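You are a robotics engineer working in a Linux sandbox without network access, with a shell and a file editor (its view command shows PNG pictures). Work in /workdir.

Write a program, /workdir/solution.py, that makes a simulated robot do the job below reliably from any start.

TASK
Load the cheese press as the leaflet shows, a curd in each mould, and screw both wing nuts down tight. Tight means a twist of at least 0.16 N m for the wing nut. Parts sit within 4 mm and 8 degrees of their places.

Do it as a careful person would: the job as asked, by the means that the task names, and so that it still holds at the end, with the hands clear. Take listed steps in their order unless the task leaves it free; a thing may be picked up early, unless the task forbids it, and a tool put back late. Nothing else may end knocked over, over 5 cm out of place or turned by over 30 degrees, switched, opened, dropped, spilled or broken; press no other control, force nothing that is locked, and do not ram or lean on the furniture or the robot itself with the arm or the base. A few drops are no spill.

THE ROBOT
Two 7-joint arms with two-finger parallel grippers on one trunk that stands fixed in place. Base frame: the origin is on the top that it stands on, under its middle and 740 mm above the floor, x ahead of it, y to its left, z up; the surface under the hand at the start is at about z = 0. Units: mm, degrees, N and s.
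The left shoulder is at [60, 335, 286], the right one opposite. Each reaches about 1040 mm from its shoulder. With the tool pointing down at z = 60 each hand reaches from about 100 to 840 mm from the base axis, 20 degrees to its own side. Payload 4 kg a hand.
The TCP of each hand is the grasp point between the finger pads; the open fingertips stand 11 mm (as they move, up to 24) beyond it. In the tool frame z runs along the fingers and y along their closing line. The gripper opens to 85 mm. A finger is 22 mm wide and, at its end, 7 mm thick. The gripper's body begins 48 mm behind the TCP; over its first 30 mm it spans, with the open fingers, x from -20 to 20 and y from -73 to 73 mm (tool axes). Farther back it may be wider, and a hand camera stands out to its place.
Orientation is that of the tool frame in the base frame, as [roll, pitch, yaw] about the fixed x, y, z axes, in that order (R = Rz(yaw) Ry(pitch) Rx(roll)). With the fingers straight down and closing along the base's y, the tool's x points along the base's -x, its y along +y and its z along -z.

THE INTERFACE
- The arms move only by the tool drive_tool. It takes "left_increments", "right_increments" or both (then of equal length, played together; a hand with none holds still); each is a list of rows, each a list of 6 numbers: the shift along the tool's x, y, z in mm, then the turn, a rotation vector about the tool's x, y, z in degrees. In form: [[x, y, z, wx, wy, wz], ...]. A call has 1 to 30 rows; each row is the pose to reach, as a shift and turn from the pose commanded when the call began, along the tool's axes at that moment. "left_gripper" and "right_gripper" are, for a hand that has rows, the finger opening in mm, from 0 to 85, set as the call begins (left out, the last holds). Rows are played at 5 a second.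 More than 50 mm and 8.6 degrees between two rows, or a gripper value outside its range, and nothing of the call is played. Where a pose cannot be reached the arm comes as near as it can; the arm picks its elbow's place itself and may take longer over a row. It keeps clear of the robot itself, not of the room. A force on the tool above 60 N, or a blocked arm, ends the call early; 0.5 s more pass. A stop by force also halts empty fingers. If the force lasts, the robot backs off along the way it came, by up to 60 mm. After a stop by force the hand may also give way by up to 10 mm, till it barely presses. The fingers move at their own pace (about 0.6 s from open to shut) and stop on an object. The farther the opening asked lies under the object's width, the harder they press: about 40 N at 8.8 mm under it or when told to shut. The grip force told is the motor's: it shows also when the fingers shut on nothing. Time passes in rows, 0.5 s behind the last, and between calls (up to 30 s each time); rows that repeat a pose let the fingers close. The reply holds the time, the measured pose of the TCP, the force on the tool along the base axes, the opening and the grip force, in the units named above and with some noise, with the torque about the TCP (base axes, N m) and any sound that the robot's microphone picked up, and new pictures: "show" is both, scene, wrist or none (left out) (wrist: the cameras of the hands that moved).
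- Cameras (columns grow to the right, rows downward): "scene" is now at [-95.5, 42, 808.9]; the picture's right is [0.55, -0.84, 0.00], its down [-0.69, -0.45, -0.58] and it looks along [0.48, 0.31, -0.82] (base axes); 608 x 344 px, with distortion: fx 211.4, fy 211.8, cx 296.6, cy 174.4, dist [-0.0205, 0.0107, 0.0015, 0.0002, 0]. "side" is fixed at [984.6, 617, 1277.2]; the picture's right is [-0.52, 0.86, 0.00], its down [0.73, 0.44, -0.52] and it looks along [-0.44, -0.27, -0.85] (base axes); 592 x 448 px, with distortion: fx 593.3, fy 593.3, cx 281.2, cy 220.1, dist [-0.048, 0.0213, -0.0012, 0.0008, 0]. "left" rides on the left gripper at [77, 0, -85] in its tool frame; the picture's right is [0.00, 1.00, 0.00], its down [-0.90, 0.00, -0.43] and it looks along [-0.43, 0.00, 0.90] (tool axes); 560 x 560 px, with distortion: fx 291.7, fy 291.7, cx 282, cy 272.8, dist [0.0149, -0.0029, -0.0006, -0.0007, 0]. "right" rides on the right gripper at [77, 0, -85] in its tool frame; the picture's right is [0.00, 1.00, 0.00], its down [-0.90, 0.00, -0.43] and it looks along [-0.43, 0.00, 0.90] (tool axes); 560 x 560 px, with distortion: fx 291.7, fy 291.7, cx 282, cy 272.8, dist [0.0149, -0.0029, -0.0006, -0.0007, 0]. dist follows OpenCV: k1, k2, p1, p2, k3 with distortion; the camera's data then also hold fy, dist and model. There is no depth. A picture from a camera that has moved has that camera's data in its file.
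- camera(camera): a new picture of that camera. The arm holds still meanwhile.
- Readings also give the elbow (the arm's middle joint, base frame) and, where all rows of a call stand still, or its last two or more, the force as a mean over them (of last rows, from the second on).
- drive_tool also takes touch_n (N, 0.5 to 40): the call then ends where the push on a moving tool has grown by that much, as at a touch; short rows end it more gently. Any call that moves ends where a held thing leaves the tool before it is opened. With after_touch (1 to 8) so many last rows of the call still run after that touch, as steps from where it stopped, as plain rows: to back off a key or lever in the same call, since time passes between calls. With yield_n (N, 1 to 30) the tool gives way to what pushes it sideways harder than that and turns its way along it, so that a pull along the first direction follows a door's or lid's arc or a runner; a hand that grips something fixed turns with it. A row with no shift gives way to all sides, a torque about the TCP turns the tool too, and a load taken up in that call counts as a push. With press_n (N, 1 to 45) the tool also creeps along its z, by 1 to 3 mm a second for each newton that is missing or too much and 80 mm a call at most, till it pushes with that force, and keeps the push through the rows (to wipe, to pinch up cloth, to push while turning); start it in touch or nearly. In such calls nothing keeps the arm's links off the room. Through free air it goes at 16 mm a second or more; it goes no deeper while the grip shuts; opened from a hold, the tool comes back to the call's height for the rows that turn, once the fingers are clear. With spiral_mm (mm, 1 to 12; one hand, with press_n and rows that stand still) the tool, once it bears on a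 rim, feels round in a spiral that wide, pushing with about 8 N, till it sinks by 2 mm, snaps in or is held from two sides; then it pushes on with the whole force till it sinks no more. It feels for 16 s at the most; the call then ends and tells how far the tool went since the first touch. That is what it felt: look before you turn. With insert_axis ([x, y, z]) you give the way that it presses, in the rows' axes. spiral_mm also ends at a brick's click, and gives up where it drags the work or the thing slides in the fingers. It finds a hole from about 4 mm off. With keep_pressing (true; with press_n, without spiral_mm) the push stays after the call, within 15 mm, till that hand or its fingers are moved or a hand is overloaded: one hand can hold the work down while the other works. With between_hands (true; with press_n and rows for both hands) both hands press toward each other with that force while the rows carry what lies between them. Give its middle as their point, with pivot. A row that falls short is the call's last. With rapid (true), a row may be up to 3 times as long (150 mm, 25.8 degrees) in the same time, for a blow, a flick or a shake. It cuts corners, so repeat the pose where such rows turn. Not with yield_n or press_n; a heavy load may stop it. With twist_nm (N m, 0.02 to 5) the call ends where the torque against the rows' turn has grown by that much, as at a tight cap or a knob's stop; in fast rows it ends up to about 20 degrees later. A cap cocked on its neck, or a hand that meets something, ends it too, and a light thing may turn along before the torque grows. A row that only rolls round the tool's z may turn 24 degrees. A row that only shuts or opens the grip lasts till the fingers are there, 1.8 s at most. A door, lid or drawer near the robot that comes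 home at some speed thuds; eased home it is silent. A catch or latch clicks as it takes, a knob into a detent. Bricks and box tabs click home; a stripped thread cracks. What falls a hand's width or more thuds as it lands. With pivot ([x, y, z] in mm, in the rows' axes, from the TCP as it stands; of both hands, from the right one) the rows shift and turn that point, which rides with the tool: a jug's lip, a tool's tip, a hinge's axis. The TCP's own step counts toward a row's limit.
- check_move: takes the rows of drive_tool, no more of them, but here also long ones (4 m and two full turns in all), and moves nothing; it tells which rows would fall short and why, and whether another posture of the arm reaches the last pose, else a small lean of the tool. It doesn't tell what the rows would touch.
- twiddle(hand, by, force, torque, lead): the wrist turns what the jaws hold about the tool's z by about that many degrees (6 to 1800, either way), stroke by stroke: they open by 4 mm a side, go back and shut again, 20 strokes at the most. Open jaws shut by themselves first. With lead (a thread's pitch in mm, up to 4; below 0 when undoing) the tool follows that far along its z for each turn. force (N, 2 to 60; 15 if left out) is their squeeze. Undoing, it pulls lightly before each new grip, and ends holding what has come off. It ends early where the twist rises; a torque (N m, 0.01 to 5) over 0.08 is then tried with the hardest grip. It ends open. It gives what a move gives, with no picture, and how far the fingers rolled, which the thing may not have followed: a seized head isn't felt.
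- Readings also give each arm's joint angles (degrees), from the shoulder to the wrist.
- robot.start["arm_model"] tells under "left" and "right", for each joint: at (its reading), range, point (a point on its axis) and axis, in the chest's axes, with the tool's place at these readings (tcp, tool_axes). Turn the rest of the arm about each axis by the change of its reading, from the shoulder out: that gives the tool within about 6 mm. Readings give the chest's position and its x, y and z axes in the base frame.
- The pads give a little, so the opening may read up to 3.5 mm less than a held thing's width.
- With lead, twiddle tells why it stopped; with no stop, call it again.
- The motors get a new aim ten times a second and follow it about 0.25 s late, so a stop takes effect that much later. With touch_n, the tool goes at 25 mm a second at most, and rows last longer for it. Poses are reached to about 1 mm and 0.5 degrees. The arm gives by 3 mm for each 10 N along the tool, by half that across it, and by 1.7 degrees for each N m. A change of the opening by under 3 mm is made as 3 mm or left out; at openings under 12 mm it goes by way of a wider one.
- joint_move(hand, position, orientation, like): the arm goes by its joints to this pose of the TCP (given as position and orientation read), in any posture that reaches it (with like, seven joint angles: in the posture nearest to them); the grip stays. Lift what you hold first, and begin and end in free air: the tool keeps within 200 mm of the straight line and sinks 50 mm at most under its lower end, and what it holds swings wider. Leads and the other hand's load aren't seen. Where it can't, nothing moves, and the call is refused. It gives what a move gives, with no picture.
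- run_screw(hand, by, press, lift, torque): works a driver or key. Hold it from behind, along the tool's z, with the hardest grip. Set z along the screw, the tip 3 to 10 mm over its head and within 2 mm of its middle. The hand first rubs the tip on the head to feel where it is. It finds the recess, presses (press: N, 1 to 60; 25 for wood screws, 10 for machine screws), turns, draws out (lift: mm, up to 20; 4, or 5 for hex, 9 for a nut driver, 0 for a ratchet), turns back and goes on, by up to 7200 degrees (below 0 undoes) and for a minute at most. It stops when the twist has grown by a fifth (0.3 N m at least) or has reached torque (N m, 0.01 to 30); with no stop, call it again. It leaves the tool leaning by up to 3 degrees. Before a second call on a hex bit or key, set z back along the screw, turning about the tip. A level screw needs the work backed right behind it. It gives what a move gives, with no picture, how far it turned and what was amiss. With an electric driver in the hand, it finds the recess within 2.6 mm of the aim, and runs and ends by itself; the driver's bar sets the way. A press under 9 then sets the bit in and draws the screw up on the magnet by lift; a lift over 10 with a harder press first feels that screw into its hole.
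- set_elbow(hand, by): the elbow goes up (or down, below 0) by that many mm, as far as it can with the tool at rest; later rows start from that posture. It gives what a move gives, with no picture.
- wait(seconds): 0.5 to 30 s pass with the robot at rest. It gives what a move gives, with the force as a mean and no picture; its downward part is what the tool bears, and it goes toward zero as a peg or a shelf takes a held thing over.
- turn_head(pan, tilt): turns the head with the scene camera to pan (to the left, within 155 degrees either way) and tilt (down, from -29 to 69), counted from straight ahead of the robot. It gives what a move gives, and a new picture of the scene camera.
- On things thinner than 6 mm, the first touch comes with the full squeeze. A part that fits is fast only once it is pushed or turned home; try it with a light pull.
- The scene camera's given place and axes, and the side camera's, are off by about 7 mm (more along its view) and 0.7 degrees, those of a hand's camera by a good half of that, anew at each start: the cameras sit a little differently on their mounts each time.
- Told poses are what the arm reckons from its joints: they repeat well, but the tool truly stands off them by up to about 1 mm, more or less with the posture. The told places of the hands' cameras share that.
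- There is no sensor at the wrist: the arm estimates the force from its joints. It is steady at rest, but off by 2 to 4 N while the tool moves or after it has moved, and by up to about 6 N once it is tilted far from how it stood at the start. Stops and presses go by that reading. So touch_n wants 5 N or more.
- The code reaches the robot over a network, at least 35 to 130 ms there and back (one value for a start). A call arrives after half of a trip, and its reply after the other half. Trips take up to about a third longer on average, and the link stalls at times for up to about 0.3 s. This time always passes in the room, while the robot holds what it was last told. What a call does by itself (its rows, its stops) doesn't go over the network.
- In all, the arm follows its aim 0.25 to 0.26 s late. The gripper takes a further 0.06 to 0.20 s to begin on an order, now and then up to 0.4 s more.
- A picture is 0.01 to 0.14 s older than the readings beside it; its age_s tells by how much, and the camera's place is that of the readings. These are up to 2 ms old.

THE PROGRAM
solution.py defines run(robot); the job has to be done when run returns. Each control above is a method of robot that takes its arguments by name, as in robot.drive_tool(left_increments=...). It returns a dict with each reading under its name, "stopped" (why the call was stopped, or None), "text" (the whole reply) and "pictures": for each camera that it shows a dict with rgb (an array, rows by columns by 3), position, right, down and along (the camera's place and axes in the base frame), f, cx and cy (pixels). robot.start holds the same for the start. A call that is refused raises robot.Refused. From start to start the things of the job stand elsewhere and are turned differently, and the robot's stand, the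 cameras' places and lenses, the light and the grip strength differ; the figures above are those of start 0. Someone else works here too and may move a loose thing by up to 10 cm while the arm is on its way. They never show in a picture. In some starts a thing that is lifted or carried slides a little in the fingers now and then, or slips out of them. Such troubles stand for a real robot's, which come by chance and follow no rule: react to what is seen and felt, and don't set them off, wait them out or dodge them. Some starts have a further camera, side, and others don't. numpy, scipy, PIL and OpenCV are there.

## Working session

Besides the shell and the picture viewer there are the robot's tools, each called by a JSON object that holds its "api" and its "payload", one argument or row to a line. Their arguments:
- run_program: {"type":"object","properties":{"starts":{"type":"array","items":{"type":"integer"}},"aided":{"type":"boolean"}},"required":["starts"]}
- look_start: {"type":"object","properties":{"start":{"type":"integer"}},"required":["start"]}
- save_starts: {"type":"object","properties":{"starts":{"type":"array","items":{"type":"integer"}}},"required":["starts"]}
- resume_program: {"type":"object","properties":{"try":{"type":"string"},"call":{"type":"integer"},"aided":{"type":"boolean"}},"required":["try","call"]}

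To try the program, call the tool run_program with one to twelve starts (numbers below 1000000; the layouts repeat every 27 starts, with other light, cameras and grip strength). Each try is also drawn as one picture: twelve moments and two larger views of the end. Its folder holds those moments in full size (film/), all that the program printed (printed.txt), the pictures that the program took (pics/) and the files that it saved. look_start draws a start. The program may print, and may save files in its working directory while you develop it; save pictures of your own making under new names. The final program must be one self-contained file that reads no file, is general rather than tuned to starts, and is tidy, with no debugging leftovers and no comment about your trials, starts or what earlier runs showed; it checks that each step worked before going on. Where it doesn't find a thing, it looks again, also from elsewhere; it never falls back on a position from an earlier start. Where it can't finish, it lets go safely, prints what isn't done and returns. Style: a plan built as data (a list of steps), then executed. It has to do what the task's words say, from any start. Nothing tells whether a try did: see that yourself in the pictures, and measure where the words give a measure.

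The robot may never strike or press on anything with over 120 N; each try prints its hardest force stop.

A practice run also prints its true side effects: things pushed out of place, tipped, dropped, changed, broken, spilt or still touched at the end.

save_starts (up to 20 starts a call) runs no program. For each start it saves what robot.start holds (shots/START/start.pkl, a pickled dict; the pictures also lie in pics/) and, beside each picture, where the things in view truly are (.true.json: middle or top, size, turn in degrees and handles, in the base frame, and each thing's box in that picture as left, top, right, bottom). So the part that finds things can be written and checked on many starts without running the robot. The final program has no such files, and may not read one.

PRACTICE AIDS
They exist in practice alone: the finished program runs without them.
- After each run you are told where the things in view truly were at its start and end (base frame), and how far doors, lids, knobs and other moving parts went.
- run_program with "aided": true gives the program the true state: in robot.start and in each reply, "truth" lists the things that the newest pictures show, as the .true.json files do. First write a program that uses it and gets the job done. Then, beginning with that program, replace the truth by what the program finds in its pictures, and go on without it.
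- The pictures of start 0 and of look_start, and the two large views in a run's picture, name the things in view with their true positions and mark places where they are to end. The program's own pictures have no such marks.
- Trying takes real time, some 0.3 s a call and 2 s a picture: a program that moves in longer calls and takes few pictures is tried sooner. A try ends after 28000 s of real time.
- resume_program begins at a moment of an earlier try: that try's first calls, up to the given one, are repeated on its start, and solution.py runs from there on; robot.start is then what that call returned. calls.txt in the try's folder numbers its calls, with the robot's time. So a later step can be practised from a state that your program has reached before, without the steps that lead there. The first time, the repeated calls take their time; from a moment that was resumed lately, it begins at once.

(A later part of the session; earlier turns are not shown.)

{"api": "run_program", "payload": {
  "starts": [128,132,135,136,137,138,139,140,141,142],
  "aided": true
}}

```text
start 128: the program ran to its end; ended at 1274 s after 765 calls; force stops 0; side effects: none; picture: runs/044_start128/film.png
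truly, at the start (base frame, mm): cheese press base middle [315.0, 147.0, 109.0], turned -110.0 degrees; whey tray middle [258.0, 483.0, 10.0], turned 151.0 degrees; pressing bar middle [179.0, -142.0, 10.0], turned -101.0 degrees; cheese mould middle [431.0, 531.0, 35.0], turned -150.0 degrees; fresh curd middle [666.0, 161.0, 27.0], turned 90.0 degrees; cheese follower middle [490.0, 222.0, 22.0], turned -74.0 degrees; coil spring middle [273.0, -323.0, 20.0], turned 87.0 degrees; thick washer middle [275.0, -234.0, 12.0], turned 12.0 degrees; cheese mould middle [428.0, 429.0, 35.0], turned 105.0 degrees; fresh curd middle [350.0, 625.0, 27.0], turned 51.0 degrees; cheese follower middle [509.0, 36.0, 22.0], turned 68.0 degrees; coil spring middle [159.0, 65.0, 20.0], turned 135.0 degrees; thick washer middle [324.0, -270.0, 4.0], turned -111.0 degrees; wing nut middle [92.0, 126.0, 10.0], turned -2.0 degrees; wing nut middle [417.0, 11.0, 10.0], turned 154.0 degrees; slate board middle [538.0, 401.0, 4.0], turned -104.0 degrees
truly, at the end (base frame, mm): cheese press base middle [314.0, 147.0, 109.0], turned -110.0 degrees; whey tray middle [313.0, 147.0, 45.0], turned 70.0 degrees; pressing bar middle [313.0, 148.0, 151.0], turned -110.0 degrees; cheese mould middle [326.0, 186.0, 74.0], turned 153.0 degrees; fresh curd middle [298.0, 110.0, 70.0], turned 61.0 degrees; cheese follower middle [326.0, 186.0, 119.0], turned -87.0 degrees; coil spring middle [351.0, 253.0, 181.0], turned 142.0 degrees; thick washer middle [276.0, 42.0, 205.0], turned 29.0 degrees; cheese mould middle [299.0, 110.0, 74.0], turned 49.0 degrees; fresh curd middle [325.0, 186.0, 70.0], turned -25.0 degrees; cheese follower middle [299.0, 110.0, 119.0], turned 92.0 degrees; coil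 spring middle [275.0, 42.0, 181.0], turned 117.0 degrees; thick washer middle [352.0, 252.0, 205.0], turned -51.0 degrees; wing nut middle [352.0, 253.0, 221.0], turned 54.0 degrees; wing nut middle [276.0, 42.0, 221.0], turned 134.0 degrees; leaflet middle [500.0, -270.0, 133.0], turned -107.0 degrees
fit the tray: injected
fit the bar: injected
fit the second wing nut: it lies otherwise than was thought
The press is loaded and both wing nuts are tight.

start 132: the program ran to its end; ended at 1474 s after 872 calls; force stops 0; side effects: none; picture: runs/044_start132/film.png
truly, at the start (base frame, mm): cheese press base middle [276.0, -172.0, 109.0], turned -93.0 degrees; whey tray middle [126.0, 150.0, 10.0], turned -134.0 degrees; pressing bar middle [71.0, -440.0, 10.0], turned -15.0 degrees; cheese mould middle [438.0, 332.0, 35.0], turned -179.0 degrees; fresh curd middle [465.0, -21.0, 35.0], turned 133.0 degrees; cheese follower middle [28.0, -126.0, 22.0], turned 51.0 degrees; coil spring middle [323.0, -511.0, 28.0], turned -34.0 degrees; thick washer middle [413.0, -490.0, 4.0], turned 96.0 degrees; cheese mould middle [301.0, 42.0, 35.0], turned 124.0 degrees; fresh curd middle [407.0, -122.0, 27.0], turned 8.0 degrees; cheese follower middle [544.0, -134.0, 22.0], turned -117.0 degrees; coil spring middle [387.0, -353.0, 20.0], turned -85.0 degrees; thick washer middle [392.0, -584.0, 4.0], turned 66.0 degrees; wing nut middle [102.0, -195.0, 10.0], turned -53.0 degrees; wing nut middle [389.0, -251.0, 10.0], turned -70.0 degrees; leaflet middle [543.0, -462.0, 133.0], turned -90.0 degrees
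truly, at the end (base frame, mm): cheese press base middle [275.0, -172.0, 109.0], turned -93.0 degrees; whey tray middle [276.0, -171.0, 45.0], turned -93.0 degrees; pressing bar middle [276.0, -173.0, 151.0], turned 87.0 degrees; cheese mould middle [279.0, -132.0, 74.0], turned 110.0 degrees; fresh curd middle [278.0, -131.0, 70.0], turned 109.0 degrees; cheese follower middle [279.0, -132.0, 119.0], turned 84.0 degrees; coil spring middle [283.0, -60.0, 181.0], turned 29.0 degrees; thick washer middle [281.0, -60.0, 205.0], turned 173.0 degrees; cheese mould middle [274.0, -212.0, 74.0], turned 103.0 degrees; fresh curd middle [276.0, -211.0, 70.0], turned -6.0 degrees; cheese follower middle [275.0, -212.0, 119.0], turned -103.0 degrees; coil spring middle [270.0, -283.0, 181.0], turned -86.0 degrees; thick washer middle [270.0, -284.0, 205.0], turned 124.0 degrees; wing nut middle [282.0, -60.0, 221.0], turned -60.0 degrees; wing nut middle [269.0, -284.0, 221.0], turned -80.0 degrees; peg board middle [299.0, -454.0, 12.0], turned -88.0 degrees
fit the tray: injected
fit the second follower: the follower is not where it was
fit the bar: injected
The press is loaded and both wing nuts are tight.

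start 135: the program ran to its end; ended at 1307 s after 792 calls; force stops 0; side effects: none; picture: runs/044_start135/film.png
truly, at the start (base frame, mm): cheese press base middle [288.0, 248.0, 109.0], turned -82.0 degrees; whey tray middle [184.0, 608.0, 10.0], turned 105.0 degrees; pressing bar middle [280.0, -45.0, 10.0], turned -79.0 degrees; cheese mould middle [161.0, 226.0, 35.0], turned -164.0 degrees; fresh curd middle [296.0, 631.0, 27.0], turned -3.0 degrees; cheese follower middle [558.0, 432.0, 22.0], turned -135.0 degrees; coil spring middle [374.0, 78.0, 20.0], turned 10.0 degrees; thick washer middle [429.0, 92.0, 4.0], turned 111.0 degrees; cheese mould middle [371.0, 733.0, 35.0], turned 138.0 degrees; fresh curd middle [581.0, 591.0, 27.0], turned -85.0 degrees; cheese follower middle [447.0, 259.0, 22.0], turned 43.0 degrees; coil spring middle [381.0, 343.0, 20.0], turned -25.0 degrees; thick washer middle [120.0, 140.0, 4.0], turned 52.0 degrees; wing nut middle [108.0, 36.0, 10.0], turned -127.0 degrees; wing nut middle [374.0, -210.0, 10.0], turned 133.0 degrees; peg board middle [363.0, -59.0, 12.0], turned -81.0 degrees
truly, at the end (base frame, mm): cheese press base middle [290.0, 249.0, 109.0], turned -83.0 degrees; whey tray middle [291.0, 248.0, 45.0], turned -83.0 degrees; pressing bar middle [290.0, 249.0, 151.0], turned -83.0 degrees; cheese mould middle [296.0, 208.0, 74.0], turned -130.0 degrees; fresh curd middle [297.0, 208.0, 70.0], turned -79.0 degrees; cheese follower middle [286.0, 287.0, 119.0], turned -153.0 degrees; coil spring middle [305.0, 138.0, 181.0], turned 15.0 degrees; thick washer middle [303.0, 138.0, 205.0], turned 119.0 degrees; cheese mould middle [286.0, 287.0, 74.0], turned 59.0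 degrees; fresh curd middle [286.0, 286.0, 70.0], turned -130.0 degrees; cheese follower middle [296.0, 208.0, 119.0], turned 36.0 degrees; coil spring middle [277.0, 360.0, 181.0], turned -19.0 degrees; thick washer middle [276.0, 360.0, 205.0], turned 3.0 degrees; wing nut middle [276.0, 360.0, 221.0], turned -100.0 degrees; wing nut middle [303.0, 137.0, 221.0], turned 30.0 degrees; slate board middle [408.0, 563.0, 4.0], turned -81.0 degrees
fit the tray: injected
fit the second mould: the mould is not where it was
fit the first follower: it slipped out of the fingers
fit the bar: injected
fit the second spring: it lies otherwise than was thought
The press is loaded and both wing nuts are tight.

start 136: the program ran to its end; ended at 1496 s after 875 calls; force stops 0; side effects: none; picture: runs/044_start136/film.png
truly, at the start (base frame, mm): cheese press base middle [315.0, -86.0, 109.0], turned -99.0 degrees; whey tray middle [134.0, 163.0, 10.0], turned -109.0 degrees; pressing bar middle [226.0, -404.0, 10.0], turned -99.0 degrees; cheese mould middle [285.0, 444.0, 35.0], turned 37.0 degrees; fresh curd middle [413.0, 177.0, 27.0], turned -156.0 degrees; cheese follower middle [406.0, 434.0, 22.0], turned -20.0 degrees; coil spring middle [358.0, -315.0, 20.0], turned -120.0 degrees; thick washer middle [148.0, -190.0, 4.0], turned -13.0 degrees; cheese mould middle [456.0, -1.0, 35.0], turned 14.0 degrees; fresh curd middle [531.0, -89.0, 27.0], turned 27.0 degrees; cheese follower middle [613.0, 6.0, 22.0], turned 99.0 degrees; coil spring middle [276.0, -525.0, 9.0], turned -29.0 degrees; thick washer middle [162.0, -258.0, 4.0], turned 14.0 degrees; wing nut middle [419.0, -305.0, 10.0], turned -133.0 degrees; wing nut middle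 [419.0, -221.0, 10.0], turned -111.0 degrees; slate board middle [519.0, 194.0, 4.0], turned -98.0 degrees
truly, at the end (base frame, mm): cheese press base middle [315.0, -86.0, 109.0], turned -99.0 degrees; whey tray middle [316.0, -87.0, 45.0], turned -99.0 degrees; pressing bar middle [316.0, -87.0, 151.0], turned -99.0 degrees; cheese mould middle [323.0, -47.0, 74.0], turned -43.0 degrees; fresh curd middle [322.0, -47.0, 70.0], turned -165.0 degrees; cheese follower middle [323.0, -47.0, 119.0], turned -94.0 degrees; coil spring middle [299.0, -198.0, 181.0], turned -119.0 degrees; thick washer middle [299.0, -197.0, 205.0], turned -22.0 degrees; cheese mould middle [310.0, -127.0, 74.0], turned -6.0 degrees; fresh curd middle [310.0, -128.0, 70.0], turned 3.0 degrees; cheese follower middle [310.0, -127.0, 119.0], turned 107.0 degrees; coil spring middle [333.0, 24.0, 181.0], turned -16.0 degrees; thick washer middle [332.0, 24.0, 205.0], turned 51.0 degrees; wing nut middle [332.0, 25.0, 221.0], turned -56.0 degrees; wing nut middle [299.0, -197.0, 221.0], turned -86.0 degrees; peg board middle [300.0, -387.0, 12.0], turned -98.0 degrees
fit the tray: injected
fit the first curd: stopped in row 6 (right hand): the held thing left the tool; the commanded pose is now the measured one
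fit the second spring: the spring is not where it was
fit the second spring: stopped in row 8 (right hand): the held thing left the tool; the commanded pose is now the measured one
fit the first washer: stopped in row 3 (left hand): the held thing left the tool; the commanded pose is now the measured one
The press is loaded and both wing nuts are tight.

start 137: the program ran to its end; ended at 1342 s after 769 calls; force stops 0; side effects: none; picture: runs/044_start137/film.png
truly, at the start (base frame, mm): cheese press base middle [344.0, -106.0, 109.0], turned -179.0 degrees; whey tray middle [213.0, 117.0, 10.0], turned -154.0 degrees; pressing bar middle [263.0, -373.0, 10.0], turned -87.0 degrees; cheese mould middle [213.0, 496.0, 35.0], turned 67.0 degrees; fresh curd middle [524.0, 427.0, 27.0], turned -5.0 degrees; cheese follower middle [166.0, 281.0, 22.0], turned 78.0 degrees; coil spring middle [305.0, -250.0, 20.0], turned -173.0 degrees; thick washer middle [442.0, -278.0, 4.0], turned 115.0 degrees; cheese mould middle [669.0, 225.0, 35.0], turned -88.0 degrees; fresh curd middle [330.0, 381.0, 27.0], turned 73.0 degrees; cheese follower middle [285.0, 285.0, 22.0], turned -157.0 degrees; coil spring middle [405.0, -503.0, 20.0], turned -106.0 degrees; thick washer middle [325.0, -459.0, 4.0], turned 104.0 degrees; wing nut middle [466.0, -209.0, 10.0], turned -6.0 degrees; wing nut middle [464.0, -359.0, 10.0], turned 120.0 degrees; leaflet middle [646.0, -322.0, 133.0], turned -85.0 degrees
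truly, at the end (base frame, mm): cheese press base middle [344.0, -107.0, 109.0], turned -179.0 degrees; whey tray middle [343.0, -108.0, 45.0], turned -179.0 degrees; pressing bar middle [344.0, -107.0, 151.0], turned 1.0 degrees; cheese mould middle [384.0, -107.0, 74.0], turned -114.0 degrees; fresh curd middle [303.0, -109.0, 70.0], turned -76.0 degrees; cheese follower middle [384.0, -107.0, 119.0], turned 49.0 degrees; coil spring middle [232.0, -110.0, 181.0], turned -177.0 degrees; thick washer middle [232.0, -109.0, 205.0], turned 110.0 degrees; cheese mould middle [303.0, -110.0, 74.0], turned -142.0 degrees; fresh curd middle [383.0, -106.0, 70.0], turned 9.0 degrees; cheese follower middle [303.0, -110.0, 119.0], turned 179.0 degrees; coil spring middle [456.0, -106.0, 181.0], turned -55.0 degrees; thick washer middle [456.0, -105.0, 205.0], turned 153.0 degrees; wing nut middle [456.0, -105.0, 221.0], turned 24.0 degrees; wing nut middle [232.0, -109.0, 221.0], turned 124.0 degrees; peg board middle [374.0, -327.0, 12.0], turned -86.0 degrees
fit the tray: injected
fit the first wing nut: it slipped out of the fingers
The press is loaded and both wing nuts are tight.

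start 138: the program ran to its end; ended at 1344 s after 795 calls; force stops 0; side effects: none; picture: runs/044_start138/film.png
truly, at the start (base frame, mm): cheese press base middle [318.0, 122.0, 109.0], turned 77.0 degrees; whey tray middle [281.0, 419.0, 10.0], turned -92.0 degrees; pressing bar middle [254.0, -272.0, 10.0], turned 85.0 degrees; cheese mould middle [322.0, 632.0, 35.0], turned -84.0 degrees; fresh curd middle [161.0, 350.0, 27.0], turned 154.0 degrees; cheese follower middle [514.0, 206.0, 22.0], turned 15.0 degrees; coil spring middle [120.0, -111.0, 20.0], turned -51.0 degrees; thick washer middle [57.0, -92.0, 4.0], turned 3.0 degrees; cheese mould middle [387.0, 482.0, 35.0], turned -109.0 degrees; fresh curd middle [591.0, 444.0, 27.0], turned -145.0 degrees; cheese follower middle [381.0, 367.0, 22.0], turned -68.0 degrees; coil spring middle [400.0, -290.0, 20.0], turned -137.0 degrees; thick washer middle [88.0, -7.0, 4.0], turned -122.0 degrees; wing nut middle [457.0, 119.0, 10.0], turned 62.0 degrees; wing nut middle [248.0, -72.0, 10.0], turned -101.0 degrees; peg board middle [342.0, -171.0, 12.0], turned -90.0 degrees
truly, at the end (base frame, mm): cheese press base middle [321.0, 126.0, 109.0], turned 81.0 degrees; whey tray middle [320.0, 127.0, 45.0], turned -99.0 degrees; pressing bar middle [321.0, 126.0, 151.0], turned 81.0 degrees; cheese mould middle [326.0, 167.0, 74.0], turned -177.0 degrees; fresh curd middle [325.0, 167.0, 70.0], turned 133.0 degrees; cheese follower middle [313.0, 87.0, 119.0], turned -2.0 degrees; coil spring middle [339.0, 236.0, 181.0], turned 22.0 degrees; thick washer middle [339.0, 236.0, 205.0], turned 86.0 degrees; cheese mould middle [313.0, 87.0, 74.0], turned 174.0 degrees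; fresh curd middle [312.0, 87.0, 70.0], turned 156.0 degrees; cheese follower middle [326.0, 167.0, 119.0], turned -107.0 degrees; coil spring middle [304.0, 16.0, 181.0], turned -110.0 degrees; thick washer middle [304.0, 15.0, 205.0], turned -92.0 degrees; wing nut middle [339.0, 237.0, 221.0], turned -124.0 degrees; wing nut middle [304.0, 15.0, 221.0], turned 16.0 degrees; slate board middle [486.0, 433.0, 4.0], turned -90.0 degrees
fit the tray: injected
fit the second mould: the mould is not where it was
fit the first follower: the follower is not where it was
fit the second wing nut: the wing nut is not where it was
The press is loaded and both wing nuts are tight.

start 139: the program ran to its end; ended at 1251 s after 745 calls; force stops 0; side effects: none; picture: runs/044_start139/film.png
truly, at the start (base frame, mm): cheese press base middle [285.0, 55.0, 109.0], turned -101.0 degrees; whey tray middle [283.0, 457.0, 10.0], turned 81.0 degrees; pressing bar middle [31.0, -127.0, 10.0], turned 178.0 degrees; cheese mould middle [429.0, 431.0, 35.0], turned 39.0 degrees; fresh curd middle [466.0, 105.0, 27.0], turned -57.0 degrees; cheese follower middle [572.0, 59.0, 22.0], turned 172.0 degrees; coil spring middle [167.0, 58.0, 20.0], turned -8.0 degrees; thick washer middle [289.0, -423.0, 4.0], turned 92.0 degrees; cheese mould middle [370.0, 272.0, 35.0], turned -105.0 degrees; fresh curd middle [281.0, 308.0, 27.0], turned 42.0 degrees; cheese follower middle [432.0, -8.0, 22.0], turned 139.0 degrees; coil spring middle [292.0, -274.0, 20.0], turned 33.0 degrees; thick washer middle [250.0, -210.0, 8.0], turned -119.0 degrees; wing nut middle [367.0, -95.0, 10.0], turned -111.0 degrees; wing nut middle [329.0, -160.0, 10.0], turned 39.0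 degrees; slate board middle [506.0, 308.0, 4.0], turned -103.0 degrees
truly, at the end (base frame, mm): cheese press base middle [287.0, 55.0, 109.0], turned -102.0 degrees; whey tray middle [288.0, 54.0, 45.0], turned 79.0 degrees; pressing bar middle [287.0, 56.0, 151.0], turned -102.0 degrees; cheese mould middle [296.0, 93.0, 74.0], turned -31.0 degrees; fresh curd middle [281.0, 15.0, 70.0], turned -46.0 degrees; cheese follower middle [296.0, 93.0, 119.0], turned 154.0 degrees; coil spring middle [311.0, 164.0, 181.0], turned -18.0 degrees; thick washer middle [310.0, 165.0, 205.0], turned 109.0 degrees; cheese mould middle [280.0, 14.0, 74.0], turned -130.0 degrees; fresh curd middle [295.0, 92.0, 70.0], turned 30.0 degrees; cheese follower middle [280.0, 14.0, 119.0], turned 124.0 degrees; coil spring middle [266.0, -55.0, 181.0], turned 38.0 degrees; thick washer middle [265.0, -55.0, 205.0], turned -122.0 degrees; wing nut middle [310.0, 164.0, 221.0], turned -48.0 degrees; wing nut middle [264.0, -55.0, 221.0], turned -58.0 degrees; leaflet middle [479.0, -314.0, 133.0], turned -99.0 degrees
fit the tray: injected
The press is loaded and both wing nuts are tight.

start 140: the program ran to its end; ended at 1613 s after 974 calls; force stops 0; side effects: none; picture: runs/044_start140/film.png
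truly, at the start (base frame, mm): cheese press base middle [550.0, -134.0, 109.0], turned 91.0 degrees; whey tray middle [202.0, -196.0, 10.0], turned 145.0 degrees; pressing bar middle [793.0, -164.0, 10.0], turned 7.0 degrees; cheese mould middle [17.0, 112.0, 35.0], turned -110.0 degrees; fresh curd middle [253.0, 108.0, 35.0], turned 131.0 degrees; cheese follower middle [422.0, 0.0, 22.0], turned -22.0 degrees; coil spring middle [396.0, -168.0, 20.0], turned 105.0 degrees; thick washer middle [698.0, -26.0, 12.0], turned -54.0 degrees; cheese mould middle [128.0, 19.0, 35.0], turned 28.0 degrees; fresh curd middle [438.0, 257.0, 27.0], turned -38.0 degrees; cheese follower middle [492.0, 150.0, 22.0], turned 129.0 degrees; coil spring middle [784.0, -95.0, 20.0], turned 9.0 degrees; thick washer middle [708.0, -261.0, 4.0], turned -103.0 degrees; wing nut middle [796.0, 20.0, 10.0], turned 8.0 degrees; wing nut middle [994.0, -93.0, 10.0], turned -88.0 degrees; slate board middle [201.0, 123.0, 4.0], turned -4.0 degrees
truly, at the end (base frame, mm): cheese press base middle [556.0, -134.0, 109.0], turned 91.0 degrees; whey tray middle [556.0, -133.0, 45.0], turned -90.0 degrees; pressing bar middle [556.0, -133.0, 151.0], turned -89.0 degrees; cheese mould middle [555.0, -93.0, 74.0], turned -179.0 degrees; fresh curd middle [555.0, -171.0, 70.0], turned 81.0 degrees; cheese follower middle [556.0, -172.0, 119.0], turned -50.0 degrees; coil spring middle [559.0, -245.0, 181.0], turned 80.0 degrees; thick washer middle [554.0, -22.0, 205.0], turned -57.0 degrees; cheese mould middle [556.0, -172.0, 74.0], turned -162.0 degrees; fresh curd middle [556.0, -93.0, 70.0], turned -70.0 degrees; cheese follower middle [555.0, -93.0, 119.0], turned 106.0 degrees;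 coil spring middle [554.0, -21.0, 181.0], turned 19.0 degrees; thick washer middle [558.0, -246.0, 205.0], turned -99.0 degrees; wing nut middle [555.0, -22.0, 221.0], turned 34.0 degrees; wing nut middle [557.0, -246.0, 221.0], turned -107.0 degrees
fit the tray: injected
fit the bar: injected
fit the first spring: it lies otherwise than was thought
fit the first washer: it slipped out of the fingers
The press is loaded and both wing nuts are tight.

start 141: the program ran to its end; ended at 554 s after 313 calls; force stops 0; side effects: none; picture: runs/044_start141/film.png
truly, at the start (base frame, mm): cheese press base middle [318.0, -13.0, 109.0], turned -91.0 degrees; whey tray middle [282.0, 394.0, 10.0], turned -95.0 degrees; pressing bar middle [150.0, -352.0, 10.0], turned 89.0 degrees; cheese mould middle [584.0, 213.0, 35.0], turned 169.0 degrees; fresh curd middle [540.0, 79.0, 27.0], turned -25.0 degrees; cheese follower middle [406.0, 304.0, 22.0], turned -34.0 degrees; coil spring middle [218.0, -466.0, 20.0], turned 77.0 degrees; thick washer middle [340.0, -311.0, 12.0], turned 174.0 degrees; cheese mould middle [200.0, 188.0, 35.0], turned 10.0 degrees; fresh curd middle [446.0, 448.0, 27.0], turned 3.0 degrees; cheese follower middle [457.0, -10.0, 22.0], turned 33.0 degrees; coil spring middle [156.0, -169.0, 20.0], turned 113.0 degrees; thick washer middle [224.0, -183.0, 4.0], turned 159.0 degrees; wing nut middle [507.0, -81.0, 10.0], turned -177.0 degrees; wing nut middle [479.0, -158.0, 10.0], turned 145.0 degrees; slate board middle [495.0, 253.0, 4.0], turned -92.0 degrees
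truly, at the end (base frame, mm): cheese press base middle [318.0, -13.0, 109.0], turned -91.0 degrees; whey tray middle [447.0, -15.0, 10.0], turned -93.0 degrees; pressing bar middle [150.0, -352.0, 10.0], turned 89.0 degrees; cheese mould middle [584.0, 213.0, 35.0], turned 169.0 degrees; fresh curd middle [540.0, 79.0, 27.0], turned -25.0 degrees; cheese follower middle [406.0, 304.0, 22.0], turned -34.0 degrees; coil spring middle [218.0, -466.0, 20.0], turned 77.0 degrees; thick washer middle [340.0, -311.0, 12.0], turned 174.0 degrees; cheese mould middle [200.0, 188.0, 35.0], turned 10.0 degrees; fresh curd middle [446.0, 448.0, 27.0], turned 3.0 degrees; cheese follower middle [548.0, -2.0, 22.0], turned 87.0 degrees; coil spring middle [156.0, -169.0, 20.0], turned 113.0 degrees; thick washer middle [224.0, -183.0, 4.0], turned 159.0 degrees; wing nut middle [528.0, -88.0, 10.0], turned 146.0 degrees; wing nut middle [479.0, -158.0, 10.0], turned 145.0 degrees; leaflet middle [546.0, -445.0, 133.0], turned -95.0 degrees
fit the tray: the whey tray is not where it was
fit the tray: injected
fit the tray: no hand can take it as it lies
fit the tray: no hand can take it as it lies
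fit the tray: no hand can take it as it lies
fit the tray: no hand can take it as it lies
fit the tray: no hand can take it as it lies
fit the tray: no hand can take it as it lies
fit the tray: no hand can take it as it lies
fit the tray: no hand can take it as it lies
fit the tray: no hand can take it as it lies
fit the tray: no hand can take it as it lies
fit the tray: no hand can take it as it lies
fit the tray: no hand can take it as it lies
fit the tray: no hand can take it as it lies
fit the tray: no hand can take it as it lies
fit the tray: no hand can take it as it lies
fit the tray: no hand can take it as it lies
fit the tray: no hand can take it as it lies
fit the tray: no hand can take it as it lies
Stopped: no way was found to fit the tray. Not done: fit the tray, fit the first mould, fit the second mould, fit the first curd, fit the second curd, fit the first follower, fit the second follower, fit the bar, fit the first spring, fit the second spring, fit the first washer, fit the second washer, fit the first wing nut, tighten the first wing nut, fit the second wing nut, tighten the second wing nut.

start 142: the program ran to its end; ended at 1257 s after 769 calls; force stops 0; side effects: none; picture: runs/044_start142/film.png
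truly, at the start (base frame, mm): cheese press base middle [552.0, -160.0, 109.0], turned -164.0 degrees; whey tray middle [182.0, -161.0, 10.0], turned 64.0 degrees; pressing bar middle [804.0, -233.0, 10.0], turned 74.0 degrees; cheese mould middle [86.0, 144.0, 35.0], turned 148.0 degrees; fresh curd middle [377.0, 29.0, 27.0], turned 106.0 degrees; cheese follower middle [366.0, 276.0, 22.0], turned 116.0 degrees; coil spring middle [554.0, 119.0, 20.0], turned -32.0 degrees; thick washer middle [885.0, 83.0, 4.0], turned 2.0 degrees; cheese mould middle [219.0, 43.0, 35.0], turned -128.0 degrees; fresh curd middle [275.0, 330.0, 27.0], turned 164.0 degrees; cheese follower middle [472.0, 64.0, 22.0], turned 85.0 degrees; coil spring middle [521.0, 197.0, 20.0], turned 83.0 degrees; thick washer middle [619.0, 25.0, 4.0], turned -51.0 degrees; wing nut middle [771.0, 127.0, 10.0], turned -19.0 degrees; wing nut middle [781.0, 70.0, 10.0], turned 1.0 degrees; slate board middle [231.0, 146.0, 4.0], turned -2.0 degrees
truly, at the end (base frame, mm): cheese press base middle [554.0, -161.0, 109.0], turned -165.0 degrees; whey tray middle [554.0, -160.0, 45.0], turned -164.0 degrees; pressing bar middle [554.0, -160.0, 151.0], turned 15.0 degrees; cheese mould middle [593.0, -150.0, 74.0], turned 44.0 degrees; fresh curd middle [515.0, -171.0, 70.0], turned 78.0 degrees; cheese follower middle [593.0, -150.0, 119.0], turned 75.0 degrees; coil spring middle [446.0, -189.0, 181.0], turned -52.0 degrees; thick washer middle [662.0, -131.0, 205.0], turned -25.0 degrees; cheese mould middle [517.0, -170.0, 74.0], turned -174.0 degrees; fresh curd middle [592.0, -150.0, 70.0], turned 115.0 degrees; cheese follower middle [517.0, -170.0, 119.0], turned 61.0 degrees; coil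 spring middle [662.0, -132.0, 181.0], turned 52.0 degrees; thick washer middle [446.0, -190.0, 205.0], turned -38.0 degrees; wing nut middle [446.0, -190.0, 221.0], turned 88.0 degrees; wing nut middle [662.0, -131.0, 221.0], turned -92.0 degrees
fit the tray: injected
The press is loaded and both wing nuts are tight.
```

```bash
cd /workdir && ls && cat build.sh && wc -l src/*
```

```text
bm.py
bs.py
build.sh
cal1.py
cam.py
cc.py
cg.py
crops.py
cu.py
dbg1.py
dbg2.py
dev.py
drop.py
drop2.py
e1.py
ed.py
ex.py
exlib.py
exp1.py
exp2.py
exp3.py
exp4.py
force.py
fw.py
gl.py
gl2.py
gp.py
hook.py
ih.py
ih2.py
ih3.py
inject.py
ins.py
lay.py
lay2.py
lg.sh
mo.py
mont.py
mv.py
ok.py
par.sh
pics
resume.py
rf.py
runs
shots
sl.py
solution.py
src
src_039
src_old22
st.py
start0
stat1.py
stat2.py
sv.py
t109.py
t_survey.py
tp1.py
tp2.py
tp3.py
tr.py
tsp.py
tsp2.py
tsp3.py
tsp4.py
tv1.py
tv2.py
tv3.py
tv4.py
tv5.py
tv6.py
tv7.py
tv8.py
tz.py
ud.py
v
#!/bin/sh
# build.sh [extra files]: concatenates the sources into solution.py
cd /workdir && cat src/*.py "$@" > solution.py
   127 src/a_head.py
   225 src/b_arm.py
   230 src/c_shapes.py
   328 src/d_vision.py
   278 src/e_scene.py
   654 src/f_plan.py
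   161 src/g_bench.py
   371 src/h_job.py
  2374 total
```

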